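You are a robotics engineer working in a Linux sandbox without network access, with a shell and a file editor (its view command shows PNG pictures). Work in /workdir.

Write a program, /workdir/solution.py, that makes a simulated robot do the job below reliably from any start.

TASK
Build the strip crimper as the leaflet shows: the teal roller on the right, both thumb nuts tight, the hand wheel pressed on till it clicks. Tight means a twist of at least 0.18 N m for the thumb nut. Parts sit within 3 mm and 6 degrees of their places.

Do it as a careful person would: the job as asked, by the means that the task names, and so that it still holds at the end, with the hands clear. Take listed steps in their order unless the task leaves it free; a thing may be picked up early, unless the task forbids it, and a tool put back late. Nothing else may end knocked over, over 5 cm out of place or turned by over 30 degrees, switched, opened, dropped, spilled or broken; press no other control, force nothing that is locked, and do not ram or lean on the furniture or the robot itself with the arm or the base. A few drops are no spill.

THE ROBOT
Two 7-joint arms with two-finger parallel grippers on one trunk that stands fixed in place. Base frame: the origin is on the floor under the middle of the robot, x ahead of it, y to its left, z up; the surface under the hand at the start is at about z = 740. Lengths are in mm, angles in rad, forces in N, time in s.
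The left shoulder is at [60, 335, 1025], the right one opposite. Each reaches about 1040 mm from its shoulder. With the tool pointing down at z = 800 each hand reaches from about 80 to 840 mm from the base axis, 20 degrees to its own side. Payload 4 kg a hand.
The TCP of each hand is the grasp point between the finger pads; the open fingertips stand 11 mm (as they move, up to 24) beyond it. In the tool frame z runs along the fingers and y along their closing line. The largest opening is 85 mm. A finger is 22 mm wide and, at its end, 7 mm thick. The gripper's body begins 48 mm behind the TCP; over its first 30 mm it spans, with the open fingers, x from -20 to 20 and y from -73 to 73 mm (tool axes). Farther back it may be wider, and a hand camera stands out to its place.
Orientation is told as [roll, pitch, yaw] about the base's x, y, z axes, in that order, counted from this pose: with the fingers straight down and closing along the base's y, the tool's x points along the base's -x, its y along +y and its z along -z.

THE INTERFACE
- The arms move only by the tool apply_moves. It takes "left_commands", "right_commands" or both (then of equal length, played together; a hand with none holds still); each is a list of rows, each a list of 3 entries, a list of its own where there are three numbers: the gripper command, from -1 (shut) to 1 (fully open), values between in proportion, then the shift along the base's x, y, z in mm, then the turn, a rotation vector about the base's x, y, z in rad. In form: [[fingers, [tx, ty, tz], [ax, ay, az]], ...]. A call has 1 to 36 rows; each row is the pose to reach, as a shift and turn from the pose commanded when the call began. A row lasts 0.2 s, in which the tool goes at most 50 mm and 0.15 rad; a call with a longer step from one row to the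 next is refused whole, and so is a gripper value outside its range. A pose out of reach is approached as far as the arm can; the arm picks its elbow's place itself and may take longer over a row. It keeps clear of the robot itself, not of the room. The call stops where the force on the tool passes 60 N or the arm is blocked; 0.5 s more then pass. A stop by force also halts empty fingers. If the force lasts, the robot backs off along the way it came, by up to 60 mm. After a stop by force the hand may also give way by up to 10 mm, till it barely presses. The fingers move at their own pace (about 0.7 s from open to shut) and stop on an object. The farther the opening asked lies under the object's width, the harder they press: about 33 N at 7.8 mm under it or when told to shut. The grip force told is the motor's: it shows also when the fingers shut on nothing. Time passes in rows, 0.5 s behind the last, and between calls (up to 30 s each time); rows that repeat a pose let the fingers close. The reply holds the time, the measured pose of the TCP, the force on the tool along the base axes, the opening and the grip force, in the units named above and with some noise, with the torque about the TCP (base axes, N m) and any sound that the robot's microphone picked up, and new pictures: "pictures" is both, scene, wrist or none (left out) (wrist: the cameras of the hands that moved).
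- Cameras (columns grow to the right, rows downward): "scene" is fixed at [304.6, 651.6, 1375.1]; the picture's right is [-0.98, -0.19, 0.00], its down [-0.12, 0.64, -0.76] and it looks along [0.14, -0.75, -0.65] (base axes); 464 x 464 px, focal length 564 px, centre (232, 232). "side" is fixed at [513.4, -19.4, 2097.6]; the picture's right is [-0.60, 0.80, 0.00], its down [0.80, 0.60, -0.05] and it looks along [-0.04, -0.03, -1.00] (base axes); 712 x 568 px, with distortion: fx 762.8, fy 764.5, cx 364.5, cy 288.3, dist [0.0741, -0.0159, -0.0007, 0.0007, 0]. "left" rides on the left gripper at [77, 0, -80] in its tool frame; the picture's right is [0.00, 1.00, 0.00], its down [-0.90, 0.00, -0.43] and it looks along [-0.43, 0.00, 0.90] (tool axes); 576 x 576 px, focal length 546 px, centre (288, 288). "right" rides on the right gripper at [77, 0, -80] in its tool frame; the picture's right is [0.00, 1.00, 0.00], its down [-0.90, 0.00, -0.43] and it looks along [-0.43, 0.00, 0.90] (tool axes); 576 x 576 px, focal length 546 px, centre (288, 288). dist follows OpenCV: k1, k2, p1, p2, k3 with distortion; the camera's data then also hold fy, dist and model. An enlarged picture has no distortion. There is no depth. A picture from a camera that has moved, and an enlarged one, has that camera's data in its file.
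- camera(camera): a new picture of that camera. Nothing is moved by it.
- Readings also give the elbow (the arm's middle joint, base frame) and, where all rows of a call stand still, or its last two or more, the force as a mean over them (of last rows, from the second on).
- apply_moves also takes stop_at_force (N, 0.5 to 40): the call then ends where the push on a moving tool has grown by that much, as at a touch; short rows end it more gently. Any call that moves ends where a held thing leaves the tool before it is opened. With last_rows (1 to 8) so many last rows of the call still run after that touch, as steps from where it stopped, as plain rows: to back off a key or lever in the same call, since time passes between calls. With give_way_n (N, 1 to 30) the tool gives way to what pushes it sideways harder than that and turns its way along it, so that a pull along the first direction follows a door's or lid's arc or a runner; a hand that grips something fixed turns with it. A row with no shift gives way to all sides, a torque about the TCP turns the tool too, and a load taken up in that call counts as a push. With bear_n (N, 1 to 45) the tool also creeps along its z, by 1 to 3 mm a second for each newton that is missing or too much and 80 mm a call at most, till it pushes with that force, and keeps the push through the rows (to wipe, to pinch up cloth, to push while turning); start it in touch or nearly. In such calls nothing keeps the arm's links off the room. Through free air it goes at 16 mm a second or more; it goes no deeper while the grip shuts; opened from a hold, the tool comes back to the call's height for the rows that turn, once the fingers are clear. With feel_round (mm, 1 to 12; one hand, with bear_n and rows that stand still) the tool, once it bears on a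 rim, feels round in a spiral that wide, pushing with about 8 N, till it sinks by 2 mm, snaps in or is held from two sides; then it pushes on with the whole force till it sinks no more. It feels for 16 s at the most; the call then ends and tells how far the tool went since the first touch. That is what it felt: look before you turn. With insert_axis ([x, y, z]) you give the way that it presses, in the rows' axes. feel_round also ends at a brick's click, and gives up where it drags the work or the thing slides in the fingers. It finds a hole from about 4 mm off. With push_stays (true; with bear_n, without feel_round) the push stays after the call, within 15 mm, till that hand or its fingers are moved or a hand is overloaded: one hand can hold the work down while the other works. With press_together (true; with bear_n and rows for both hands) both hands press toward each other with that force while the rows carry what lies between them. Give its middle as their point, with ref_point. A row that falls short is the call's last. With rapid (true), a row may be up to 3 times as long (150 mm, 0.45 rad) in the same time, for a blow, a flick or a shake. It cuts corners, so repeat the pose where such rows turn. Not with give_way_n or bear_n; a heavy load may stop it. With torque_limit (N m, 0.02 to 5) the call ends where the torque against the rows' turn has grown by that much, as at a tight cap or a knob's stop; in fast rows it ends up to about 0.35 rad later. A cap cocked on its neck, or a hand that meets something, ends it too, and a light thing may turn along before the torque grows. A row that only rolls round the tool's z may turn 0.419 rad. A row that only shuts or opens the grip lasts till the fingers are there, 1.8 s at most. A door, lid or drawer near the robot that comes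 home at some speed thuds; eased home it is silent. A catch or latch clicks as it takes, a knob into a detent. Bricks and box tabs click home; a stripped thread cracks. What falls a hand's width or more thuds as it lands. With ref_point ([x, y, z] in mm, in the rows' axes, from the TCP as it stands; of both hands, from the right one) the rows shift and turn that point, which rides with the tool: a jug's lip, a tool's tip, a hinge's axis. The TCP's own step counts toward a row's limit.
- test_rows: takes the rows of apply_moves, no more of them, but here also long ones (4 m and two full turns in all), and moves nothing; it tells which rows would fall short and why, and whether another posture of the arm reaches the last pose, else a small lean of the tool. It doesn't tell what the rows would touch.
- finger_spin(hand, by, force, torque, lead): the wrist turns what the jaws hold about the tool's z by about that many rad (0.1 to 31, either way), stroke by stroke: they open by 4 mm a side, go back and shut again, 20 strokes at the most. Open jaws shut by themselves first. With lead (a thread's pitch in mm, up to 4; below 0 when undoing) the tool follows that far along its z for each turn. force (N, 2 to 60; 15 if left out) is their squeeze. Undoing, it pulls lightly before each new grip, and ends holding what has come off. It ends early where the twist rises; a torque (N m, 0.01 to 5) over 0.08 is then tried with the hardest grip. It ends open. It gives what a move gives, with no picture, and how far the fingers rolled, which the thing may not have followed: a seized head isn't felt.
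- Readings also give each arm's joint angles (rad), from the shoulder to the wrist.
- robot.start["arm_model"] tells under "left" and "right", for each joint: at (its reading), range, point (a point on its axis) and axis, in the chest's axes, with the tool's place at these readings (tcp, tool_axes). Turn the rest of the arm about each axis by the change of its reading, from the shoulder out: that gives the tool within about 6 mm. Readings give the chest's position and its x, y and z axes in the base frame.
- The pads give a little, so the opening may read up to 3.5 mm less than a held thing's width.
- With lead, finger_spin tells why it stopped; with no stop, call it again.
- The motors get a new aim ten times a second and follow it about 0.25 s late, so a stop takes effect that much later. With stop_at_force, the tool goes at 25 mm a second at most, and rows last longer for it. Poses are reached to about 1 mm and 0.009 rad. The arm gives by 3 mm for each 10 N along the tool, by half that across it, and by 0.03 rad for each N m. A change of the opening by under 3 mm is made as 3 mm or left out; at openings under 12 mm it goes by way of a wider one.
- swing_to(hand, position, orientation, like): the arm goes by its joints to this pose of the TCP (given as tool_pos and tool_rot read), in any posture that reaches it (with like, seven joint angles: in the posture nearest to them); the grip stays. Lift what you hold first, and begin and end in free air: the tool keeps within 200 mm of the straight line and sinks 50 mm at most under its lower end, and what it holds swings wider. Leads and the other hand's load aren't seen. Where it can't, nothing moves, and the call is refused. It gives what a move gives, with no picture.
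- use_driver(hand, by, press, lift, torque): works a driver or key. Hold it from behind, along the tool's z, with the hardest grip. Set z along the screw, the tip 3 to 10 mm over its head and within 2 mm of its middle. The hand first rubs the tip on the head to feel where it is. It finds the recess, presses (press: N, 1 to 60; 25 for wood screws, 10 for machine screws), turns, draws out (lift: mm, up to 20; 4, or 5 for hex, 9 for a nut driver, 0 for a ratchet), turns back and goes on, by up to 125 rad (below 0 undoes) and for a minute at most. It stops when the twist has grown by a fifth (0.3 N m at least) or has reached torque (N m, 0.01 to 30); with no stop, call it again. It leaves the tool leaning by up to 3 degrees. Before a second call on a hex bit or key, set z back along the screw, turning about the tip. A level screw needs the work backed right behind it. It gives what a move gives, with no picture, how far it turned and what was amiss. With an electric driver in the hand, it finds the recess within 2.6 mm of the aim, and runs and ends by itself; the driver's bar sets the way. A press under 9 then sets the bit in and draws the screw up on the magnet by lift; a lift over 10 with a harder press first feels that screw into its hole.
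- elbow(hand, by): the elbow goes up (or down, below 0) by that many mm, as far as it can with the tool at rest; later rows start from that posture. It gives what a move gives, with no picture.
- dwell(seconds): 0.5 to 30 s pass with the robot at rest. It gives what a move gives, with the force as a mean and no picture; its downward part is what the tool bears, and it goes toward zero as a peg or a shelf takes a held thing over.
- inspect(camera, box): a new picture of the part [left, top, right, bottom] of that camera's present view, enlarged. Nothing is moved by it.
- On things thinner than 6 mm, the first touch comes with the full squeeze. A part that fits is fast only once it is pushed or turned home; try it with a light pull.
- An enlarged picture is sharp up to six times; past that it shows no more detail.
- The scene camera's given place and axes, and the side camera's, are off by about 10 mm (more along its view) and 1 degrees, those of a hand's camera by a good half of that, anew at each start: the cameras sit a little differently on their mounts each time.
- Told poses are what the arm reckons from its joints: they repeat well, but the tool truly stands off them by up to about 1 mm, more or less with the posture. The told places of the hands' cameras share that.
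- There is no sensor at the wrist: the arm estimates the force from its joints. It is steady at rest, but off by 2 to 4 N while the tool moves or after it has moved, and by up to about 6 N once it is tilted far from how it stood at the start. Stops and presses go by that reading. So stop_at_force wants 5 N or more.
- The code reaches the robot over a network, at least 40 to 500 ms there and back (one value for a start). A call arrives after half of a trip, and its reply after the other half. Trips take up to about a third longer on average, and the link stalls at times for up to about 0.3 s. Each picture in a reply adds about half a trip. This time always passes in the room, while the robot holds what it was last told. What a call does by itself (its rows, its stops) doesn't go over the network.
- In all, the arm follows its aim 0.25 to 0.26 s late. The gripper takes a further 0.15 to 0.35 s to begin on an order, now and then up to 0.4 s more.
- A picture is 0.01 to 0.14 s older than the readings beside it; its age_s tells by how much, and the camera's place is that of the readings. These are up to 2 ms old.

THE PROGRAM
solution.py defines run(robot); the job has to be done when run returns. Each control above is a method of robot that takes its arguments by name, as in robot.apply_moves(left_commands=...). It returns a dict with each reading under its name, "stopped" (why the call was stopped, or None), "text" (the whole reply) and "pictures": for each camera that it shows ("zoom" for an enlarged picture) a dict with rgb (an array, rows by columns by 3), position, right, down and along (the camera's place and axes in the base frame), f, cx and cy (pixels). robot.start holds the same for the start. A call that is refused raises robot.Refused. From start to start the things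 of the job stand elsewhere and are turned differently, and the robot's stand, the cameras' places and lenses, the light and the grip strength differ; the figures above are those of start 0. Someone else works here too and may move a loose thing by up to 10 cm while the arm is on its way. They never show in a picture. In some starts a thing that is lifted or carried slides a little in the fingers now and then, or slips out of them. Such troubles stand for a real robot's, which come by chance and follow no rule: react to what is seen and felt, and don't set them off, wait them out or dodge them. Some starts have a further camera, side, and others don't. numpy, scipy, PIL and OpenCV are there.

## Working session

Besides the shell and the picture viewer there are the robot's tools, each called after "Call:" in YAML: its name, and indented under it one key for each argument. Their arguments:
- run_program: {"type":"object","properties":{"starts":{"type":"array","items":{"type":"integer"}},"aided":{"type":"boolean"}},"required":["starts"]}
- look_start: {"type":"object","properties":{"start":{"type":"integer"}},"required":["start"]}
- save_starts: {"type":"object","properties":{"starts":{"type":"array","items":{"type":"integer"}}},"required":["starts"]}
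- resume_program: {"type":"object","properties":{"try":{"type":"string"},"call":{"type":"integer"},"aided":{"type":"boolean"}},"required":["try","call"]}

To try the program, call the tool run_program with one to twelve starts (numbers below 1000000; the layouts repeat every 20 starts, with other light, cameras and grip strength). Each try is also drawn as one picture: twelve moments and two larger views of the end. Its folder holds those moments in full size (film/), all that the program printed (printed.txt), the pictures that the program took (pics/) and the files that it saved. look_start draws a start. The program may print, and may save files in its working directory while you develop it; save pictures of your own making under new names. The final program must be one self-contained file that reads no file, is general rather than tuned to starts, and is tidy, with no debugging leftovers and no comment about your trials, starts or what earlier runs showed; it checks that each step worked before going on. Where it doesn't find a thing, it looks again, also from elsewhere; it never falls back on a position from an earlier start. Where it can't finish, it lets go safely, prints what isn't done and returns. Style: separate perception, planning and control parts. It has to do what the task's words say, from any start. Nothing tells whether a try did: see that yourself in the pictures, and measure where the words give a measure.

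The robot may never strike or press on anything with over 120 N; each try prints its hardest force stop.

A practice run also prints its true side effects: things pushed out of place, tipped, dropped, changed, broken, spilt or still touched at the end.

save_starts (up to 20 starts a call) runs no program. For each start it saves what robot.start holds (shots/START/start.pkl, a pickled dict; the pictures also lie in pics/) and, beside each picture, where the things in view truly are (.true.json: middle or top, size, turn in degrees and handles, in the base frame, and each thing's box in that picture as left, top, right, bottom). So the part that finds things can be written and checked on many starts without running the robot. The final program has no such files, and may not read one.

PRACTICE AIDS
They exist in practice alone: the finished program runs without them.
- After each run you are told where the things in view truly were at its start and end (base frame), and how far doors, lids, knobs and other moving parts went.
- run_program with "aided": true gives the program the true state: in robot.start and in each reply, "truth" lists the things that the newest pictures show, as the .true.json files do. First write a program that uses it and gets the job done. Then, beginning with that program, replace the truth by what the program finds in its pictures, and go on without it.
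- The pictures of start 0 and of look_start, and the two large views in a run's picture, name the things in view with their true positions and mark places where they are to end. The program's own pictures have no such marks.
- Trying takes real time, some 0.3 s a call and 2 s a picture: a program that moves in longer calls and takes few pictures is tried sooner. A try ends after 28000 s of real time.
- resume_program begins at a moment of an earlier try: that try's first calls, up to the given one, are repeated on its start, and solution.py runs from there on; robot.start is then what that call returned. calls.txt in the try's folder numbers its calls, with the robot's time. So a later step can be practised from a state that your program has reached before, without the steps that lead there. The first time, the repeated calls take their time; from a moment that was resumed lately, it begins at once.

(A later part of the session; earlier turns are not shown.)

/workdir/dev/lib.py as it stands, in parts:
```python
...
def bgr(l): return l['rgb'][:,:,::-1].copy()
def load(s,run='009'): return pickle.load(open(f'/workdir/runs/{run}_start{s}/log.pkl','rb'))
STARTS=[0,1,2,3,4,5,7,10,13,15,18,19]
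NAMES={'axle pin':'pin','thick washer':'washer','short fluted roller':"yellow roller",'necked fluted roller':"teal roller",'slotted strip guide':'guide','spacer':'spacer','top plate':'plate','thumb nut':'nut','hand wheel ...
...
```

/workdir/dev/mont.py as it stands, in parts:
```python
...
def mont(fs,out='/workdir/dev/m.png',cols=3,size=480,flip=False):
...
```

```bash
cd /workdir && cat src/c_fitting.py src/d_survey.py
```

```text
# =============================================================================
# Perception: pictures and edge fitting
# =============================================================================

class Picture:
    """A hand camera's picture; `mount_error` is shared with the hand and refined by calibration."""

    def __init__(self, data, mount_error):
        axes = Rotation.from_matrix(np.array([data['right'], data['down'], data['along']]).T).as_matrix()
        self.told = frame(data['position'], axes)
        self.tool = self.told @ inverse(CAMERA_MOUNT)
        self.mount_error = mount_error
        self.rgb = np.asarray(data['rgb'])
        self.focal, self.centre = float(data['f']), np.array([data['cx'], data['cy']]) - 0.5
        self.lab = cv2.cvtColor(self.rgb.astype(np.float32) / 255, cv2.COLOR_RGB2Lab)
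        self.screens = []
        self.blurs, self.edge_maps = {}, {}

    @property
    def pose(self):
        return self.told @ self.mount_error

    @property
    def eye(self):
        return self.pose[:3, 3]

    def project(self, points):
        local = carry(inverse(self.pose), points)
        return self.centre + self.focal * local[..., :2] / np.maximum(local[..., 2:], 1.0)

    def ray(self, pixels):
        flat = (np.asarray(pixels, float) - self.centre) / self.focal
        return np.concatenate([flat, np.ones_like(flat[..., :1])], -1) @ self.pose[:3, :3].T

    def on_level(self, pixels, z):
        ray = self.ray(pixels)
        return self.eye + ray * (z - self.eye[2]) / np.minimum(ray[..., 2:], -1e-3)

    def scale(self, point):
        """Pixels per mm at that point."""
        return self.focal / max(carry(inverse(self.pose), point)[2], 1.0)

    def contains(self, pixels, margin=2):
        return ((pixels > margin) & (pixels < np.array(self.rgb.shape[1::-1]) - 1 - margin)).all(-1)

    def shows(self, point):
        return bool(self.contains(self.project(point), 15)
                    and not any(hidden(point[None], self.eye, triangles)[0] for triangles in self.screens))

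    def sample(self, pixels, blur):
        blur = round(2 ** (round(2 * np.log2(blur)) / 2), 2)
        if blur not in self.blurs:
            self.blurs[blur] = cv2.GaussianBlur(self.lab, (0, 0), blur)
        grid = pixels.reshape(len(pixels), -1, 2).astype(np.float32)
        colours = cv2.remap(self.blurs[blur], grid, None, cv2.INTER_LINEAR, borderMode=cv2.BORDER_REPLICATE)
        return colours.reshape(pixels.shape[:-1] + (3,))

    def edge_map(self, shrink):
        """How clear an edge runs across each of eight directions, in the picture shrunk that many times."""
        if shrink not in self.edge_maps:
            small = cv2.GaussianBlur(self.lab, (0, 0), 0.8 * shrink)[::shrink, ::shrink]
            by_column, by_row = (cv2.Sobel(small, -1, *order, scale=0.4) for order in ((1, 0), (0, 1)))
            slopes = np.array([np.linalg.norm(np.float32(np.cos(a)) * by_column + np.float32(np.sin(a)) * by_row, axis=2)
                               for a in np.arange(8) * np.pi / 8])
            clear = np.maximum(slopes - 1.2 * np.roll(slopes, 4, 0) - 1.0, 0)
            self.edge_maps[shrink] = clear / (clear + 8.0)
        return self.edge_maps[shrink]

    def outline(self, shape, pose, screens=()):
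        """The shape's edge points that this picture shows: indices, pixels and directions along the edges."""
        index = shape.visible_edges(pose, self.eye, [*self.screens, *screens])
        points = carry(pose, shape.points[index])
        pixels = self.project(points)
        along = self.project(points + 0.1 * shape.tangents[index] @ pose[:3, :3].T) - pixels
        usable = self.contains(pixels) & (np.linalg.norm(along, axis=1) > 0.02 * self.scale(pose[:3, 3]))
        return index[usable], pixels[usable], unit(along[usable])


class EdgeMatch:
    """A shape's visible edge points, each paired with the best picture edge within `reach` mm."""

    STEPS = 8

    def __init__(self, picture, shape, pose, reach, screens=()):
        self.picture = picture
        self.scale = picture.scale(pose[:3, 3])
        self.index, pixels, along = picture.outline(shape, pose, screens)
        self.local = shape.points[self.index]
        self.across = along[:, ::-1] * (1, -1)
        self.step = max(0.4, reach * self.scale / self.STEPS)
        self.offsets, self.weights = np.zeros(len(pixels)), np.zeros(len(pixels))
        if len(pixels):
            self.search(pixels, along)
        self.targets = pixels + self.offsets[:, None] * self.across

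    def search(self, pixels, along):
        steps = np.arange(-self.STEPS - 2, self.STEPS + 3)
        blur = max(0.8, 0.6 * self.step)
        stride = max(1.2, 1.2 * self.step)
        grid = (pixels[:, None, None] + self.step * steps[None, :, None, None] * self.across[:, None, None]
                + stride * np.array([-1, 0, 1])[None, None, :, None] * along[:, None, None])
        colours = self.picture.sample(grid, blur)
        to_contrast = 2.5 * np.hypot(blur, 1.0)
        slope = (colours[:, 2:] - colours[:, :-2]).mean(2) / (2 * self.step)
        drift = (colours[:, 1:-1, 2] - colours[:, 1:-1, 0]) / (2 * stride)
        strength = to_contrast * np.linalg.norm(slope, axis=2)
        askew = to_contrast * np.linalg.norm(drift, axis=2)[:, 1:-1]
        before, here, after = strength[:, :-2], strength[:, 1:-1], strength[:, 2:]
        clear = np.maximum(here - 1.5 * askew - 1.0, 0) * ((here >= before) & (here > after))
        merit = clear / (clear + 8.0)
        best = (merit * np.exp(-(steps[2:-2] / (0.8 * self.STEPS)) ** 2)).argmax(1)
        pick = np.arange(len(pixels)), best
        bend = np.minimum(before[pick] - 2 * here[pick] + after[pick], -1e-6)
        self.offsets = self.step * (steps[2:-2][best] + np.clip(0.5 * (before[pick] - after[pick]) / bend, -1, 1))
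        self.weights = merit[pick]

    def equations(self, pose, spread):
        """Misfits in mm, their weights, and their gradients by each point's place."""
        points = carry(pose, self.local)
        camera = self.picture.pose
        local = carry(inverse(camera), points)
        misfit = ((self.picture.project(points) - self.targets) * self.across).sum(1) / self.scale
        gradient = np.c_[self.across, -(self.across * local[:, :2]).sum(1) / local[:, 2]]
        gradient = gradient * (self.picture.focal / self.scale / local[:, 2:]) @ camera[:3, :3].T
        spread = max(spread, 0.5 / self.scale)
        return points, misfit, self.weights / (1 + (misfit / spread) ** 2) ** 2 / spread ** 2, gradient

    def support(self, tolerance):
        """For each point, how well a picture edge within the tolerance backs it (0 to 1)."""
        tolerance = max(tolerance * self.scale, 1.0)
        return np.minimum(1.0, 1.6 * self.weights) * np.exp(-(self.offsets / tolerance) ** 2)


def motion_jacobian(points, gradient, pose):
    """Gradients by a shift and turn of `pose`, in its own axes, that takes the points along."""
    axes = pose[:3, :3]
    return np.c_[gradient @ axes, np.cross(points - pose[:3, 3], gradient) @ axes]


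def deviation(pose, reference):
    change = inverse(reference) @ pose
    return np.r_[change[:3, 3], turn_vector(change[:3, :3])]


def fit_pose(pictures, shape, start, doubt, reaches, screens=(), prior=None):
    """Fits a shape's pose; doubt holds the prior's six standard deviations in the prior's own axes."""
    pose, prior = start.copy(), start if prior is None else prior
    stiffness = np.diag(1 / np.asarray(doubt, float) ** 2)
    for reach in reaches:
        matches = [EdgeMatch(picture, shape, pose, reach, screens) for picture in pictures]
        for spread in (0.8 * reach, 0.5 * reach, 0.3 * reach):
            normal, side = stiffness.copy(), -stiffness @ deviation(pose, prior)
            axes = frame(pose[:3, 3], prior[:3, :3])
            for match in matches:
                points, misfit, weights, gradient = match.equations(pose, spread)
                jacobian = motion_jacobian(points, gradient, axes)
                normal += jacobian.T @ (jacobian * weights[:, None])
                side -= jacobian.T @ (misfit * weights)
            step = np.linalg.solve(normal, side)
            pose = shifted(turned(pose, prior[:3, :3] @ step[3:]), prior[:3, :3] @ step[:3])
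    return pose


def edge_score(pictures, shape, pose, tolerance=0.3, screens=()):
    """The share of the shape's visible edges that the pictures confirm."""
    support = np.concatenate([EdgeMatch(picture, shape, pose, 2 * tolerance, screens).support(tolerance)
                              for picture in pictures])
    return float(support.sum() / (len(support) + 5))


def search_shift(picture, shape, pose, span, grain, screens=()):
    """Slides the shape's outline over the picture by up to `span` mm; gives the best score and ray."""
    scale = picture.scale(pose[:3, 3])
    shrink = max(1, round(grain * scale))
    reach = int(span * scale / shrink) + 1
    maps = picture.edge_map(shrink)
    _, pixels, along = picture.outline(shape, pose, screens)
    every = len(pixels) // 150 + 1
    directions = np.round(np.arctan2(-along[:, 0], along[:, 1]) * 8 / np.pi).astype(int) % 8
    total = np.zeros((2 * reach + 1, 2 * reach + 1), np.float32)
    for (column, row), direction in zip(np.round(pixels[::every] / shrink).astype(int) - reach, directions[::every]):
        patch = maps[direction, max(row, 0):row + 2 * reach + 1, max(column, 0):column + 2 * reach + 1]
        total[max(-row, 0):, max(-column, 0):][:patch.shape[0], :patch.shape[1]] += patch
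    best = np.array(np.unravel_index(total.argmax(), total.shape))[::-1]
    ray = picture.ray(picture.project(pose[:3, 3]) + shrink * (best - reach))
    return total.max() / (len(pixels) / every + 5), ray
# =============================================================================
# Perception: the camera's mount, and the layout of the table
# =============================================================================

def measure_mount(picture, opening):
    """The camera's error on its mount, from where the finger pads show; also how well they fit."""
    pads, tool = finger_pads(opening + 0.2), picture.tool
    fits = []
    for nearer in np.arange(-12, 13, 3):
        pose = shifted(tool, nearer * picture.pose[:3, 2])
        _, ray = search_shift(picture, pads, pose, 12, 0.5)
        pose[:3, 3] = picture.eye + ray * carry(inverse(picture.pose), pose[:3, 3])[2]
        pose = fit_pose([picture], pads, pose, [5, 5, 5, 0.02, 0.02, 0.02], [1.5, 1, 0.6, 0.4, 0.3])
        fits.append((edge_score([picture], pads, pose, 0.15), pose))
    score, pose = max(fits, key=lambda fit: fit[0])
    return inverse(CAMERA_MOUNT) @ inverse(pose) @ picture.pose, score


def log_colours(picture):
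    """Per pixel: the logarithms of red over green and of blue over green, and the brightness."""
    rgb = cv2.GaussianBlur(picture.rgb.astype(np.float32), (0, 0), 1.0) + 8
    return np.dstack([np.log(rgb[..., [0, 2]] / rgb[..., 1:2]), rgb[..., 1]])


def table_tint(pictures):
    """The table's colour in one camera, against which all other colours are judged."""
    spots = np.stack(np.meshgrid(np.arange(290, 620, 6.0), np.arange(-450, 400, 6.0), [TABLE]), -1).reshape(-1, 3)
    samples = []
    for picture in pictures:
        pixels = picture.project(spots)
        column, row = pixels[picture.contains(pixels)].round().astype(int).T
        samples.append(log_colours(picture)[row, column])
    samples = np.vstack(samples)
    samples = samples[(abs(samples[:, 0] + 0.1) < 0.2) & (abs(samples[:, 1]) < 0.25) & (samples[:, 2] > 70)]
    return np.median(samples[:, :2], 0)


def colour_masks(picture, tint):
    red, blue, light = log_colours(picture).transpose(2, 0, 1)
    red, blue = red - tint[0], blue - tint[1]
    free = np.ones(red.shape, np.uint8)
    for triangles in picture.screens:
        for corners in picture.project(triangles):
            cv2.fillConvexPoly(free, corners.round().astype(np.int32), 0)
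    free = cv2.erode(free, np.ones((5, 5), np.uint8)) > 0
    table = free & (abs(red + 0.005) < 0.035) & (abs(blue) < 0.04) & (light > 45)
    wood = free & (abs(red - 0.28) < 0.14) & (abs(blue + 0.32) < 0.15)
    level = np.median(np.r_[light[table], 1.35 * light[wood], 160])
    grey = (abs(red - 0.06) < 0.11) & (abs(blue - 0.01) < 0.13)
    masks = dict(table=table, wood=wood, free=free,
                 teal=(red < -0.25) & (abs(blue + 0.12) < 0.17), blue=(blue > 0.22) & (red < -0.05),
                 red=(red > 0.42) & (blue > -0.15), orange=(red > 0.44) & (blue < -0.3),
                 golden=(blue < -0.33 - 0.6 * np.maximum(red, 0)) & (red < 0.38),
                 black=grey & (light < 0.56 * level) & (red > 0.0),
                 white=grey & ~table & (light > 1.08 * level), steel=grey & ~table)
    return {name: mask & free for name, mask in masks.items()}


class Plan:
    """A grid over the table, indexed [x, y]."""

    CORNER, SIZE = np.array([100.0, -700.0]), np.array([900, 1400])

    def __init__(self, cell):
        self.cell = cell
        self.shape = tuple(int(n) for n in self.SIZE // cell)

    def spots(self, z):
        x, y = self.CORNER[:, None, None] + self.cell * np.indices(self.shape)
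        return np.dstack([x, y, np.full(self.shape, z)])

    def cells(self, points):
        index = np.rint((points[..., :2] - self.CORNER) / self.cell).astype(np.int32)
        return np.clip(index[..., 0], 0, self.shape[0] - 1), np.clip(index[..., 1], 0, self.shape[1] - 1)

    def shares(self, pictures, names, z):
        """For each colour, the share of the pictures in which a spot at that height shows it."""
        totals = {name: np.zeros(self.shape, np.float32) for name in ('free', *names)}
        for picture in pictures:
            pixels = picture.project(self.spots(z)).astype(np.float32)
            for name, total in totals.items():
                total += cv2.remap(picture.masks[name].astype(np.float32), pixels, None, cv2.INTER_LINEAR)
        return [totals[name] / (totals['free'] + 0.05) for name in names]

    def best_match(self, terms, yaws):
        """Where weighted rectangles (share, weight, size, centre) together cover the most of their shares."""
        best = (-np.inf, None)
        for yaw in yaws:
            axes, total = turn(yaw * Z), 0
            for share, weight, size, centre in terms:
                corners = rectangle(*size, centre) @ axes[:2, :2].T / self.cell
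                half = int(abs(corners).max()) + 1
                kernel = np.zeros((2 * half + 1, 2 * half + 1), np.float32)
                cv2.fillConvexPoly(kernel, np.rint(16 * (corners[:, ::-1] + half)).astype(np.int32), 1, shift=4)
                total = total + weight * cv2.filter2D(share, -1, kernel / kernel.sum(), borderType=cv2.BORDER_CONSTANT)
            cell = np.array(np.unravel_index(total.argmax(), self.shape))
            best = max(best, (total.max(), frame([*(self.CORNER + self.cell * cell), TABLE], axes)), key=lambda m: m[0])
        return best[1]


def settle_flat(pictures, shape, pose):
    """Fits a thing that stands on the table; gives the score and the pose."""
    pictures = [picture for picture in pictures if len(picture.outline(shape, pose)[0]) > 15]
    if not pictures:
        return 0.0, pose
    pose = fit_pose(pictures, shape, pose, [8, 8, 0.3, 0.001, 0.001, 0.1], [8, 5, 3, 2])
    return edge_score(pictures, shape, pose, 1.5), pose


def find_leaflet(pictures):
    plan = Plan(4)
    white, table = plan.shares(pictures, ('white', 'table'), TABLE)
    terms = [(white, 1, (420, 9), (0, 7)), (table, 1, (420, 9), (0, -7)), (table, -1, (420, 50), (0, 28))]
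    return settle_flat(pictures, SHAPES['leaflet'], plan.best_match(terms, np.radians(np.arange(-120, -59, 2.5))))


def find_slabs(pictures):
    """The two cork boards and the base, as the largest patches of wood colour: a score and a pose by name."""
    plan = Plan(4)
    wood, table = plan.shares(pictures, ('wood', 'table'), TABLE + 12)
    cover = np.clip(wood - table, -1, 1)
    poses = []
    for size in ((200, 220), (200, 220), (160, 110)):
        poses.append(plan.best_match([(cover, 1, size, (0, 0))], np.radians(np.arange(-178, 0, 4))))
        local = carry(inverse(poses[-1]), plan.spots(TABLE))
        cover[(abs(local[..., :2]) < np.array(size) / 2 + 3).all(-1)] = -1
    frames, rollers = sorted((settle_flat(pictures, SHAPES['roller board'], pose) for pose in poses[:2]),
                             key=lambda fit: fit[0])
    return {'roller board': rollers, 'frame board': settle_flat(pictures, SHAPES['frame board'], frames[1]),
            'base': settle_flat(pictures, SHAPES['base'], shifted(poses[2], BASE_HEIGHT * Z))}
```

```bash
cd /workdir && cat src/e_finding.py src/f_arm.py src/h_hand.py
```

```text
# =============================================================================
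# Perception: finding and measuring the parts
# =============================================================================

def patches(picture, kind):
    """Patches of a kind's colour: where each would stand, and how well its size and surroundings suit."""
    mask = picture.masks[kind.colour].astype(np.uint8)
    brush = cv2.getStructuringElement(cv2.MORPH_ELLIPSE, (3, 3))
    mask = cv2.morphologyEx(cv2.morphologyEx(mask, cv2.MORPH_OPEN, brush), cv2.MORPH_CLOSE, brush, iterations=2)
    ground = picture.masks['table'] | picture.masks['wood']
    for contour in cv2.findContours(mask, cv2.RETR_EXTERNAL, cv2.CHAIN_APPROX_SIMPLE)[0]:
        hull = cv2.convexHull(contour)
        moments = cv2.moments(hull)
        if moments['m00'] < 20:
            continue
        middle = np.array([moments['m10'], moments['m01']]) / moments['m00']
        spot = picture.on_level(middle, TABLE + 5 + min(kind.height, 36) / 2)
        scale = picture.scale(spot)
        area = (moments['m00'] + cv2.arcLength(hull, True) / 2) / scale ** 2
        misfit = max(0, np.log(kind.areas[0] / area), np.log(area / kind.areas[1]))
        ring = middle + circle(0.6 * np.ptp(hull[:, 0], axis=0).max() + 6 * scale)
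        column, row = ring[picture.contains(ring)].round().astype(int).T
        surround = ground[row, column].sum() / (picture.masks['free'][row, column].sum() + 1)
        if misfit < 1.0 and surround > 0.35:
            yield spot, np.exp(-(misfit / 0.45) ** 2) * surround


def sightings(pictures, kind):
    """Places where a part of that kind may be, the likeliest first."""
    seen = [patch for picture in pictures for patch in patches(picture, kind)]
    places = []
    while seen:
        spots, weights = (np.array(column) for column in zip(*seen))
        near = np.linalg.norm(spots[:, None] - spots, axis=2) < max(14, 0.4 * kind.areas[0] ** 0.5)
        group = near[(near @ weights).argmax()]
        spot = np.average(spots[group], 0, weights[group])
        chances = sum(picture.shows(spot) for picture in pictures)
        places.append((weights[group].sum() / (max(chances, group.sum()) + 0.5), spot))
        seen = [patch for patch, taken in zip(seen, group) if not taken]
    return [(merit, spot) for merit, spot in sorted(places, key=lambda place: -place[0]) if merit > 0.1]


def postures(kind, tilts):
    """Orientations in which to try a kind, for the given tilts (in degrees) from upright."""
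    size = np.linalg.norm(kind.shape.points, axis=1).max()
    step = np.clip(5.0 / size, 0.07, 0.4)
    for tilt in np.radians(tilts):
        if tilt > np.pi / 2 and kind.reversible:
            continue
        count = max(1, round(2 * np.pi * abs(np.sin(tilt)) / step))
        if kind.period < np.pi:
            spins = [0] if not kind.period else np.arange(3 if count == 1 else 2) * kind.period / (3 if count == 1 else 2)
        elif count == 1:
            spins = np.arange(0, kind.period, step)
        else:
            spins, count = np.arange(0, kind.period, np.pi / 2), round(2 * np.pi / step)
        for azimuth in np.arange(count) * 2 * np.pi / count:
            for spin in spins:
                yield turn(azimuth * Z) @ turn(tilt * Y) @ turn(spin * Z)


def crossing(eyes, rays):
    """The point nearest to all the rays, and by how much they miss it."""
    across = [np.eye(3) - np.outer(ray, ray) for ray in unit(rays)]
    point = np.linalg.solve(sum(across) + 1e-9 * np.eye(3), sum(a @ eye for a, eye in zip(across, eyes)))
    return point, max(np.linalg.norm(a @ (point - eye)) for a, eye in zip(across, eyes))


def evidence(pictures, kind, pose, screens):
    """The share of the edges that are confirmed, and a merit that also rises with their length."""
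    support = np.concatenate([EdgeMatch(picture, kind.shape, pose, 0.7, screens).support(0.35) for picture in pictures])
    return support.sum() / (len(support) + 5), (support - 0.35).sum()


def loose_doubt(kind, place, tilt):
    return [place, place, place, tilt, tilt, tilt if kind.period else 1e-4]


def best_fits(pictures, kind, spot, orientations, screens):
    """Fits the kind round a spot, beginning from the orientations that match the pictures best."""
    first, tries = pictures[0], []
    for axes in orientations:
        tries.append((*search_shift(first, kind.shape, frame(spot, axes), 16, 1.0, screens), axes))
    ranked = []
    for score, ray, axes in sorted(tries, key=lambda entry: -entry[0])[:24]:
        place = first.eye + ray * (spot[2] - first.eye[2]) / ray[2]
        others = [search_shift(picture, kind.shape, frame(place, axes), 14, 1.0, screens) for picture in pictures[1:]]
        place, miss = crossing([picture.eye for picture in pictures], [ray, *(other[1] for other in others)])
        ranked.append((score + sum(other[0] for other in others) - 0.05 * miss, frame(place, axes)))
    fits = []
    for _, pose in sorted(ranked, key=lambda entry: -entry[0])[:6]:
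        pose = fit_pose(pictures, kind.shape, pose, loose_doubt(kind, 4, 0.2), [2.5, 1.8, 1.2, 0.7, 0.4], screens)
        fits.append((*evidence(pictures, kind, pose, screens), pose))
    return fits


def measure_part(pictures, kind, spot, screens=()):
    """The pose of a part near that spot, from two close pictures, and the share of its edges confirmed."""
    fits = []
    for tilts in ((0, 180), (90,), (18, 42), (65, 138, 162)):
        fits += best_fits(pictures, kind, spot, postures(kind, tilts), screens)
        share, _, pose = max(fits, key=lambda fit: fit[1])
        if share > 0.6:
            break
    return share, pose
# =============================================================================
# Planning: what an arm can reach, and the ways between poses
# =============================================================================

def tool_axes(yaw, tilt=(0, 0, 0)):
    return turn(tilt) @ turn(yaw * Z) @ DOWN


def yaw_and_tilt(axes):
    tilt = turn_onto(-Z, axes[:, 2])
    return heading((turn(-tilt) @ axes @ DOWN)[:, 0]), tilt


class Arm:
    """An arm's geometry, taken with the elbow straight above the line from shoulder to wrist."""

    def __init__(self, model, chest):
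        points = np.array(model['point'])
        self.shoulder = points[1] + chest
        self.outward = np.sign(self.shoulder[1])
        self.upper = np.linalg.norm(points[3] - points[1])
        self.fore = np.linalg.norm(points[5] - points[3])
        self.hand = np.linalg.norm(model['tcp'] - points[5])
        self.roll_sense = np.sign(np.dot(model['axis'][6], model['tool_axes'][2]))

    def wrist(self, poses):
        return poses[..., :3, 3] - self.hand * poses[..., :3, 2]

    def posture(self, poses):
        """For each pose: shoulder-wrist span, elbow's place, and the three wrist angles."""
        line = self.wrist(poses) - self.shoulder
        span = np.linalg.norm(line, axis=1)
        along = line / span[:, None]
        side = unit(np.cross(Z, along))
        share = np.clip((self.upper ** 2 + span ** 2 - self.fore ** 2) / (2 * self.upper * span), -1, 1)[:, None]
        elbow = self.upper * (share * along + np.sqrt(1 - share ** 2) * np.cross(along, side))
        fore = unit(line - elbow)
        local = np.stack([np.cross(side, fore), side, fore], 1) @ poses[:, :3, :3] * (-1, -1, 1)
        twist = np.arctan2(local[:, 1, 2], local[:, 0, 2])
        roll = np.arctan2(local[:, 2, 1], -local[:, 2, 0])
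        return span, self.shoulder + elbow, twist, np.arccos(np.clip(local[:, 2, 2], -1, 1)), roll

    def strain(self, poses):
        """How near each pose is to the arm's limits: 0 is easy, infinity is out of reach."""
        span, _, twist, bend, roll = self.posture(poses)
        total = np.zeros(len(poses))
        for value, easy, limit in ((span, 660, 715), (-span, -310, -262), (abs(twist), 1.3, 2.3),
                                   (bend, 1.7, 1.98), (-bend, -0.7, -0.3), (abs(roll), 2.2, 2.8),
                                   (-self.outward * poses[:, 1, 3], 120, 270)):
            excess = np.maximum((value - easy) / (limit - easy), 0)
            total += np.where(excess > 1, np.inf, excess ** 2)
        return total

    def swivel(self, pose, elbow):
        """How far the elbow has swung outward from straight up."""
        along = unit(self.wrist(pose) - self.shoulder)
        side = unit(np.cross(Z, along))
        return self.outward * np.arctan2((elbow - self.shoulder) @ side, (elbow - self.shoulder) @ np.cross(along, side))

    def sweep(self, start, goal, roll, pace):
        """Poses round the shoulder from start to goal, turning the way that the last joint allows."""
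        (yaw, tilt), (goal_yaw, goal_tilt) = yaw_and_tilt(start[:3, :3]), yaw_and_tilt(goal[:3, :3])
        here, there = (np.array([np.hypot(*p[:2]), heading(p), p[2]])
                       for p in (start[:3, 3] - self.shoulder, goal[:3, 3] - self.shoulder))
        length = np.linalg.norm((there - here) * (1, max(here[0], there[0]), 1))
        ways = []
        for swing in wrap(goal_yaw - yaw) + 2 * np.pi * np.array([0, -1, 1]):
            count = int(max(length / pace, (abs(swing) + np.linalg.norm(goal_tilt - tilt)) / 0.13)) + 1
            shares = np.arange(1, count + 1) / count
            reach, bearing, height = (here + shares[:, None] * (there - here)).T
            poses = np.tile(np.eye(4), (count, 1, 1))
            poses[:, :3, 3] = self.shoulder + np.c_[reach * np.cos(bearing), reach * np.sin(bearing), height]
            poses[:, :3, :3] = (turn(tilt + shares[:, None] * (goal_tilt - tilt))
                                @ turn(np.outer(yaw + shares * swing, Z)) @ DOWN)
            ways.append((abs(np.unwrap(np.r_[roll, self.posture(poses)[4]])[-1]), poses))
        return min(ways, key=lambda way: way[0])[1]


def straight(start, goal, pace, turn_pace=0.1):
    shift, swing = goal[:3, 3] - start[:3, 3], turn_vector(goal[:3, :3] @ start[:3, :3].T)
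    count = int(max(np.linalg.norm(shift) / pace, np.linalg.norm(swing) / turn_pace)) + 1
    return [shifted(turned(start, swing * n / count), shift * n / count) for n in range(1, count + 1)]
# =============================================================================
# Control: one hand
# =============================================================================

class Setback(Exception):
    """A step did not work out; the job looks again and goes on from there."""


class Hand:
    """One arm with its gripper and camera. Its poses are in the frame of its own pictures."""

    def __init__(self, robot, side):
        self.robot, self.side = robot, side
        self.arm = Arm(robot.start['arm_model'][side], np.array(robot.start['chest position']))
        self.mount_error = np.eye(4)
        self.offsets = [np.zeros(6)]
        self.fingers = 1.0
        self.read(robot.start)
        self.aim = self.pose

    def read(self, reply):
        self.reply = reply
        axes = Rotation.from_euler('xyz', reply[f'{self.side}_tool_rot']).as_matrix() @ DOWN
        self.reading = frame(reply[f'{self.side}_tool_pos'], axes)
        offset = np.mean(self.offsets[-8:], 0)
        self.pose = shifted(turned(self.reading, offset[3:]), offset[:3])
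        self.opening = reply[f'{self.side}_opening']
        self.elbow = np.array(reply[f'{self.side}_elbow'])
        self.roll = self.arm.roll_sense * reply[f'{self.side}_joint angles'][6]
        self.force = np.array(reply.get(f'{self.side}_mean force', reply[f'{self.side}_wrist_force']))
        self.stopped = reply['stopped']

    def play(self, poses, rest=0, **options):
        """Runs through at most 36 poses in one call; true if nothing stopped it."""
        start, poses = self.aim, [*poses, *[poses[-1]] * rest]
        rows = [[self.fingers, (pose[:3, 3] - start[:3, 3]).tolist(),
                 turn_vector(pose[:3, :3] @ start[:3, :3].T).tolist()] for pose in poses]
        self.read(self.robot.apply_moves(**{f'{self.side}_commands': rows}, **options))
        self.aim = poses[-1]
        if 'on the row' in self.reply['text']:
            way = unit(poses[-1][:3, 3] - start[:3, 3])
            self.aim = shifted(poses[-1], way * (way @ (self.pose - poses[-1])[:3, 3]))
        elif self.stopped or 'measured one' in self.reply['text']:
            self.aim = self.pose
        return not self.stopped

    def follow(self, poses, rest=2):
        """Follows a way through free air, piece by piece, keeping the elbow up."""
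        poses = list(poses)
        while poses:
            count = 1
            while count < min(len(poses), 30) and self.drift_to(poses[count]) < 1:
                count += 1
            piece, poses = poses[:count], poses[count:]
            if not self.play(piece, 0 if poses else rest):
                raise Setback(f'the {self.side} arm was stopped: {self.stopped}')
            if np.linalg.norm(self.pose[:3, 3] - piece[-1][:3, 3]) > 15:
                raise Setback(f'the {self.side} arm fell short')
            if not -0.6 < self.arm.swivel(self.pose, self.elbow) < 0.35:
                self.raise_elbow()

    def drift_to(self, pose):
        """A measure of how far the elbow may swing on the way to that pose; 1 is enough for one call."""
        swing = turn_vector(pose[:3, :3] @ self.aim[:3, :3].T)
        return abs(swing[2]) / 1.1 + np.hypot(*swing[:2]) / 0.4 + np.linalg.norm((pose - self.aim)[:2, 3]) / 600

    def raise_elbow(self):
        aim = self.aim
        self.read(self.robot.elbow(hand=self.side, by=200))
        if self.stopped or 'measured one' in self.reply['text']:
            self.aim = self.pose
            self.play(straight(self.aim, aim, 10), 1)

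    def set_opening(self, width):
        self.fingers = float(np.interp(width, OPENINGS, FINGER_COMMANDS))
        self.play([self.aim], 2)

    def look(self, point=None, size=None):
        """A picture of the whole view, or of `size` mm round a point."""
        if point is None:
            reply = self.robot.camera(camera=self.side)
            data = reply['pictures'][self.side]
        else:
            camera = self.robot.start['pictures'][self.side]
            width = len(camera['rgb'])
            local = carry(inverse(self.pose @ CAMERA_MOUNT @ self.mount_error), point)
            half = np.clip(camera['f'] * size / local[2], width / 6, width) / 2
            middle = np.clip((camera['cx'], camera['cy']) + camera['f'] * local[:2] / local[2], half, width - half)
            reply = self.robot.inspect(camera=self.side, box=np.r_[middle - half, middle + half].round().tolist())
            data = reply['pictures']['zoom']
        picture = Picture(data, self.mount_error)
        self.offsets.append(np.r_[(picture.tool - self.reading)[:3, 3],
                                  turn_vector(picture.tool[:3, :3] @ self.reading[:3, :3].T)])
        self.pose = picture.tool
        return picture
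```

```bash
cd /workdir && cat dev/x_survey.py dev/lib.py dev/build.py dev/t3.py dev/t4.py dev/mont.py
```

```text
class Spy:
    def __init__(s,robot):
        s.robot=robot; s.start=robot.start; s.Refused=robot.Refused; s.truth={}; s.note(robot.start)
    def note(s,r):
        t=r.get('truth') or []
        for k in (t['things'] if isinstance(t,dict) else t):
            s.truth[(k['name'],tuple(k['centre']))]=k
    def __getattr__(s,n):
        def f(**k):
            r=getattr(s.robot,n)(**k); s.note(r); return r
        return f
def run(robot):
    import pickle
    robot=Spy(robot)
    log=[]
    def keep(tag,h,p,t=None):
        log.append(dict(tag=tag,h=h.side,rgb=p.rgb,told=p.told,f=p.focal,c=p.centre+.5,opening=h.opening,joints=h.reply[h.side+'_joint angles'],elbow=h.elbow,aim=h.aim,reading=h.reading,t=t))
    hands=[Hand(robot,s) for s in('left','right')]
    def go(h,place,yaw,pitch):
        o=h.arm.outward; place=np.array(place)*(1,o,1)
        goal=frame(place,tool_axes(o*yaw,pitch*Y))
        h.follow(h.arm.sweep(h.aim,goal,h.roll,40))
    first=max(hands,key=lambda h:abs(h.pose[1,3])*-1)
    other=[h for h in hands if h is not first][0]
    try:
      go(other,(380,380,1060),.6,0)
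      for h in(first,other):
        for place,yaw,pitch in(((380,50,1090),0,.3),((520,50,1090),0,0),((520,220,1090),.2,0),((380,220,1090),.2,.3),((380,370,1090),.5,.3),((520,370,1090),.5,0)):
            go(h,place,yaw,pitch); keep('survey',h,h.look())
        go(h,(380,380,1060),.6,0)
        h.set_opening(60); keep('finger',h,h.look(carry(h.pose,(0,0,4)),95))
        h.set_opening(25); keep('finger',h,h.look(carry(h.pose,(0,0,8)),65))
        h.set_opening(85)
      for h in hands:
        T=[t for t in robot.truth.values() if 'board' not in t['name'] and (('base' in t['name']) or (t['centre'][1]>-30)==(h.side=='left'))]
        seen=set()
        for t in sorted(T,key=lambda t:abs(t['centre'][1])):
            c=np.array(t['centre'])
            if t['name'] in('axle pin','thick washer'):
                if t['name'] in seen: continue
                seen.add(t['name'])
            phi=heading(c-h.arm.shoulder); yaw=phi+h.arm.outward*.6
            R=tool_axes(yaw)
            for off,side in((.25,-.2),(.62,.25)) if c[0]<600 else ((.45,-.3),(.62,.3)):
                d=R@unit([-np.tan(off),np.tan(side),1])
                eye=c-d*(985-c[2])/-d[2]
                goal=frame(eye-R@CAMERA_MOUNT[:3,3],R)
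                if not np.isfinite(h.arm.strain(goal[None])[0]): continue
                h.follow(h.arm.sweep(h.aim,goal,h.roll,40))
                keep('part',h,h.look(c,200 if max(t['size'])>100 else 90),t)
        go(h,(380,380,1060),.6,0)
    except Setback as e: print(e)
    pickle.dump(dict(log=log,truth=list(robot.truth.values()),model=robot.start['arm_model']),open('log.pkl','wb'))
import os; os.environ['OMP_NUM_THREADS']=os.environ['OPENBLAS_NUM_THREADS']='1'
import glob,pickle,sys,os,json
_g=globals()
for _f in sorted(glob.glob('/workdir/src/*.py')):
    exec(compile(open(_f).read(),_f,'exec'),_g)
sys.path.insert(0,'/workdir/dev')
from mont import mont
np.set_printoptions(precision=3,suppress=True,linewidth=200)
def draw(pic,items,k=1,screens=()):
    im=cv2.resize(pic.rgb[:,:,::-1].copy(),None,fx=k,fy=k,interpolation=cv2.INTER_CUBIC)
    for shape,pose in items:
        idx=shape.visible_edges(pose,pic.eye,[*pic.screens,*screens])
        for u in (pic.project(carry(pose,shape.points[idx]))+.5)*k-.5:
            if abs(u).max()<1e4: cv2.circle(im,tuple(int(round(v*16)) for v in u),12,(255,0,255),-1,cv2.LINE_AA,4)
    return im
def loadpic(f,fix):
    d=json.load(open(f[:-4]+'.json')); d['rgb']=cv2.imread(f)[:,:,::-1].copy(); return Picture(d,fix)
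def unlog(l,fix=None):
    t=l['told']
    return Picture(dict(rgb=l['rgb'],position=t[:3,3],right=t[:3,0],down=t[:3,1],along=t[:3,2],f=l['f'],cx=l['c'][0],cy=l['c'][1]),np.eye(4) if fix is None else fix)
def bgr(l): return l['rgb'][:,:,::-1].copy()
def load(s,run='009'): return pickle.load(open(f'/workdir/runs/{run}_start{s}/log.pkl','rb'))
STARTS=[0,1,2,3,4,5,7,10,13,15,18,19]
NAMES={'axle pin':'pin','thick washer':'washer','short fluted roller':"yellow roller",'necked fluted roller':"teal roller",'slotted strip guide':'guide','spacer':'spacer','top plate':'plate','thumb nut':'nut','hand wheel':'wheel','crimper base':'base'}
def pics(st,tag,D=None):
    D=D or load(st); C=pickle.load(open('/workdir/dev/cal.pkl','rb')); out=[]
    for l in D['log']:
        if l['tag']==tag:
            p=unlog(l,C[st,l['h']]); p.screens=[carry(p.tool,finger_screen(l['opening']))]; p.l=l; p.h=l['h']; out.append(p)
    return out
import glob,sys
parts=[open(f).read().strip('\n') for f in sorted(glob.glob('/workdir/src/*.py'))]
parts+=[open(f).read().strip('\n') for f in sys.argv[1:]]
open('/workdir/solution.py','w').write('\n\n\n'.join(parts)+'\n')
from lib import *
import time
OUT={}
for st in STARTS:
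    D=load(st); P=pics(st,'survey',D); t0=time.time()
    tint={h:table_tint([p for p in P if p.h==h]) for h in('left','right')}
    for p in P: p.masks=colour_masks(p,tint[p.h])
    sc,L=find_leaflet(P)
    for p in P:
        p.screens.append(carry(L,SHAPES['leaflet'].triangles)); p.masks=colour_masks(p,tint[p.h])
    F=find_slabs(P)
    print(st,round(sc,2),[(n,round(v[0],2),v[1][:2,3].round().tolist()) for n,v in F.items()],round(time.time()-t0))
    OUT[st]=dict(tint=tint,leaflet=L,**{n:v[1] for n,v in F.items()})
    for n,k in KINDS.items():
        T=[np.array(t['centre']) for t in D['truth'] if NAMES.get(t['name'])==n]
        S=sightings(P,k)
        print('  ',n,' '.join('%.2f:%s'%(m,(lambda d:'%d'%d if d<25 else 'X%s'%s[:2].astype(int).tolist())(min(np.linalg.norm((s-t)[:2]) for t in T))) for m,s in S[:4]),end=';')
    print()
pickle.dump(OUT,open('layout.pkl','wb'))
from lib import *
import time
LAY=pickle.load(open('layout.pkl','rb'))
rng=np.random.default_rng(0); ims=[]
for st in [int(a) for a in sys.argv[1:]]:
    D=load(st); P=pics(st,'part',D); groups={}
    for p in P: groups.setdefault((p.h,tuple(p.l['t']['centre'])),[]).append(p)
    scr=[carry(LAY[st][n],SHAPES[n].triangles) for n in('roller board','frame board')]
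    out=[]
    for g in groups.values():
        t=g[0].l['t']; n=NAMES.get(t['name'],'base')
        if n=='base' or len(g)<2: continue
        k=KINDS[n]; t0=time.time()
        sh,Q=measure_part(g,k,np.array(t['centre'])+rng.uniform(-5,5,3),scr)
        tilt=np.degrees(angle_between(Q[:3,2],Z)); d=Q[:3,3]-t['centre']
        bad=np.linalg.norm(d)>3 or abs(tilt-t['tilt'])>4
        out.append('%s%s %.2f %s t%.1f/%d %.0fs'%('!!'*int(bad),n,sh,d.round(1).tolist(),tilt,t['tilt'],time.time()-t0))
        if bad or sh<.5: ims+=[draw(p,[(k.shape,Q)],screens=scr) for p in g]
    print(st,' | '.join(out),flush=True)
if ims: mont(ims[:24],out='m%s.png'%('' if sys.argv[1]=='0' else '2'),cols=6,size=320,flip=True)
import cv2,numpy as np,glob,sys,os
def mont(fs,out='/workdir/dev/m.png',cols=3,size=480,flip=False):
    ims=[]
    for f in fs:
        im=cv2.imread(f) if isinstance(f,str) else f
        if flip: im=im[::-1,::-1]
        k=size/max(im.shape[:2]); im=cv2.resize(im,None,fx=k,fy=k,interpolation=cv2.INTER_AREA if k<1 else cv2.INTER_CUBIC)
        c=np.zeros((size,size,3),np.uint8); c[:im.shape[0],:im.shape[1]]=im[:size,:size]
        if isinstance(f,str): cv2.putText(c,os.path.basename(f)[:-4],(4,14),0,.45,(0,255,255),1)
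        ims.append(c)
    while len(ims)%cols: ims.append(np.zeros_like(ims[0]))
    cv2.imwrite(out,np.vstack([np.hstack(ims[i:i+cols]) for i in range(0,len(ims),cols)]))
if __name__=='__main__':
    mont(sys.argv[3:],cols=int(sys.argv[1]),size=int(sys.argv[2]))
```

```bash
cd /workdir && ls; ls runs | head -40; ls start0 start0/pics; ls runs/009_start0 runs/002_start0/pics 2>/dev/null | head -80; cat shots/0/pics/*scene.true.json | head -c 2500
```

```text
dev
pics
runs
shots
solution.py
src
start0
002_start0
003_start0
004_start0
005_start0
006_start0
007_start0
008_start0
008_start6
009_start0
009_start1
009_start10
009_start13
009_start15
009_start18
009_start19
009_start2
009_start3
009_start4
009_start5
009_start7
start0:
pics

start0/pics:
000_left.json
000_left.png
000_right.json
000_right.png
000_scene.json
000_scene.png
000_side.json
000_side.png
runs/002_start0/pics:
000_left.json
000_left.png
000_right.json
000_right.png
000_scene.json
000_scene.png
000_side.json
000_side.png
003_right.json
003_right.png
004_zoom.json
004_zoom.png
006_zoom.json
006_zoom.png
007_zoom.json
007_zoom.png
008_zoom.json
008_zoom.png
009_zoom.json
009_zoom.png
010_zoom.json
010_zoom.png
011_zoom.json
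011_zoom.png
012_zoom.json
012_zoom.png
013_zoom.json
013_zoom.png
016_right.json
016_right.png
018_right.json
018_right.png
019_zoom.json
019_zoom.png

runs/009_start0:
calls.txt
film
film.png
log.pkl
pics
printed.txt
solution.py
{"time_s": 0.0, "things": [{"name": "crimper base", "centre": [446.0, 4.0, 775.0], "size": [160.0, 110.0, 69.0], "yaw": -102.0, "tilt": 0, "foot_top_z": [740.0, 809.0], "box": [164, 202, 265, 299]}, {"name": "axle pin", "centre": [515.0, 289.0, 772.0], "size": [8.0, 8.0, 48.0], "yaw": -94.0, "tilt": 0, "foot_top_z": [748.0, 796.0], "box": [108, 375, 119, 397]}, {"name": "thick washer", "centre": [508.0, 195.0, 758.0], "size": [24.0, 24.0, 4.0], "yaw": -94.0, "tilt": 0, "foot_top_z": [756.0, 760.0], "box": [135, 329, 153, 345]}, {"name": "spacer", "centre": [599.0, -300.0, 753.0], "size": [16.0, 16.0, 27.0], "yaw": 151.0, "tilt": 0, "foot_top_z": [740.0, 767.0]}, {"name": "slotted strip guide", "centre": [375.0, 289.0, 767.0], "size": [24.0, 12.0, 38.0], "yaw": -94.0, "tilt": 0, "foot_top_z": [748.0, 786.0], "box": [220, 390, 235, 427]}, {"name": "axle pin", "centre": [512.0, 244.0, 772.0], "size": [8.0, 8.0, 48.0], "yaw": -94.0, "tilt": 0, "foot_top_z": [748.0, 796.0], "box": [123, 346, 133, 367]}, {"name": "thick washer", "centre": [506.0, 157.0, 758.0], "size": [24.0, 24.0, 4.0], "yaw": -94.0, "tilt": 0, "foot_top_z": [756.0, 760.0], "box": [145, 309, 162, 324]}, {"name": "spacer", "centre": [445.0, -265.0, 761.0], "size": [16.0, 16.0, 27.0], "yaw": -90.0, "tilt": 0, "foot_top_z": [748.0, 775.0], "box": [240, 149, 248, 165]}, {"name": "slotted strip guide", "centre": [580.0, 161.0, 746.0], "size": [24.0, 12.0, 38.0], "yaw": -69.0, "tilt": 90, "foot_top_z": [740.0, 752.0], "box": [90, 306, 118, 328]}, {"name": "short fluted roller", "centre":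 [565.0, 265.0, 756.0], "size": [37.0, 36.0, 22.0], "yaw": -71.0, "tilt": 18, "foot_top_z": [738.0, 774.0], "box": [68, 357, 102, 392]}, {"name": "necked fluted roller", "centre": [414.0, 154.0, 771.0], "size": [37.0, 36.0, 47.0], "yaw": -12.0, "tilt": 0, "foot_top_z": [748.0, 795.0], "box": [204, 302, 231, 338]}, {"name": "top plate", "centre": [515.0, -280.0, 762.0], "size": [144.0, 32.0, 5.0], "yaw": -90.0, "tilt": 0, "foot_top_z": [760.0, 765.0], "box": [194, 129, 225, 171]}, {"name": "thumb nut", "centre": [303.0, -181.0, 746.0], "size": [26.0, 25.0, 13.0], "yaw": -80.0, "tilt": 0, "foot_top_z": [740.0, 753.0], "box": [306, 189, 321, 201]}, {"name": "thumb nut", "centre": [297.0, -350.0, 746.0], "size": [26.0, 25.0, 13.0], "yaw": 167.0, "tilt": 0, "foot_top_z": [740.0, 753.0], "box": [315, 141, 329, 152]}, {"name": "hand wheel", "centre": [405.0, -338.0, 759.0], "size": [40.0, 39.0, 22.0], "yaw": -90.0, "tilt": 0
```

View /workdir/start0/pics/000_side.png

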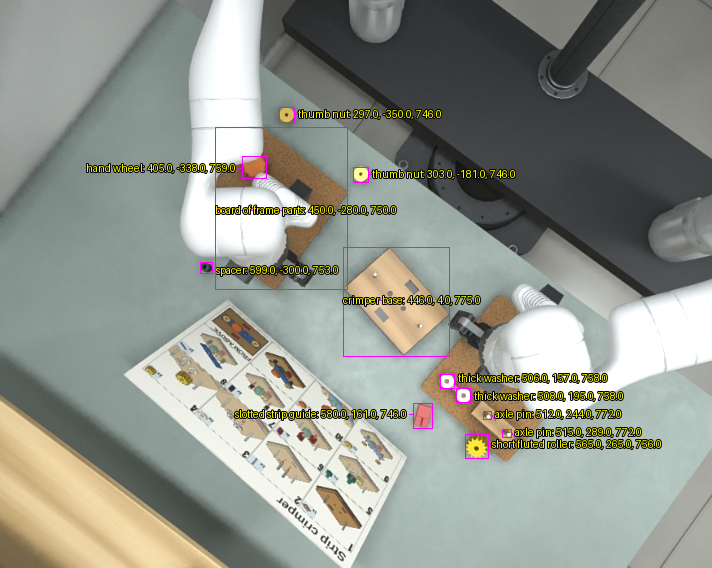

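```bash
cd /workdir/dev && cat > v1.py <<'E'
from lib import *
D=load(0)
ims=[bgr(l) for l in D['log'] if l['tag']=='part']
mont(ims,out='m.png',cols=6,size=300,flip=True)
print(len(ims))
for st in STARTS:
    D=load(st)
    print(st,[(NAMES.get(t['name'],t['name'][:14]),*[int(v) for v in t['centre']],t['tilt']) for t in D['truth'] if 'board' not in t['name']][:0])
E
python v1.py | head -1; ls /workdir/runs/003_start0/pics /workdir/runs/004_start0/pics | head -60; ls *.png
```

```text
26
/workdir/runs/003_start0/pics:
000_left.json
000_left.png
000_right.json
000_right.png
000_scene.json
000_scene.png
000_side.json
000_side.png
003_zoom.json
003_zoom.png
006_zoom.json
006_zoom.png
008_zoom.json
008_zoom.png
010_zoom.json
010_zoom.png
013_zoom.json
013_zoom.png
015_zoom.json
015_zoom.png
018_zoom.json
018_zoom.png
020_zoom.json
020_zoom.png
022_zoom.json
022_zoom.png
025_zoom.json
025_zoom.png
027_zoom.json
027_zoom.png
030_zoom.json
030_zoom.png
034_zoom.json
034_zoom.png
036_zoom.json
036_zoom.png
038_zoom.json
038_zoom.png
041_zoom.json
041_zoom.png
043_zoom.json
043_zoom.png
047_zoom.json
047_zoom.png
049_zoom.json
049_zoom.png
052_zoom.json
052_zoom.png
054_zoom.json
054_zoom.png
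059_zoom.json
059_zoom.png

/workdir/runs/004_start0/pics:
000_left.json
000_left.png
000_right.json
000_right.png
000_scene.json
m.png
m2.png
```

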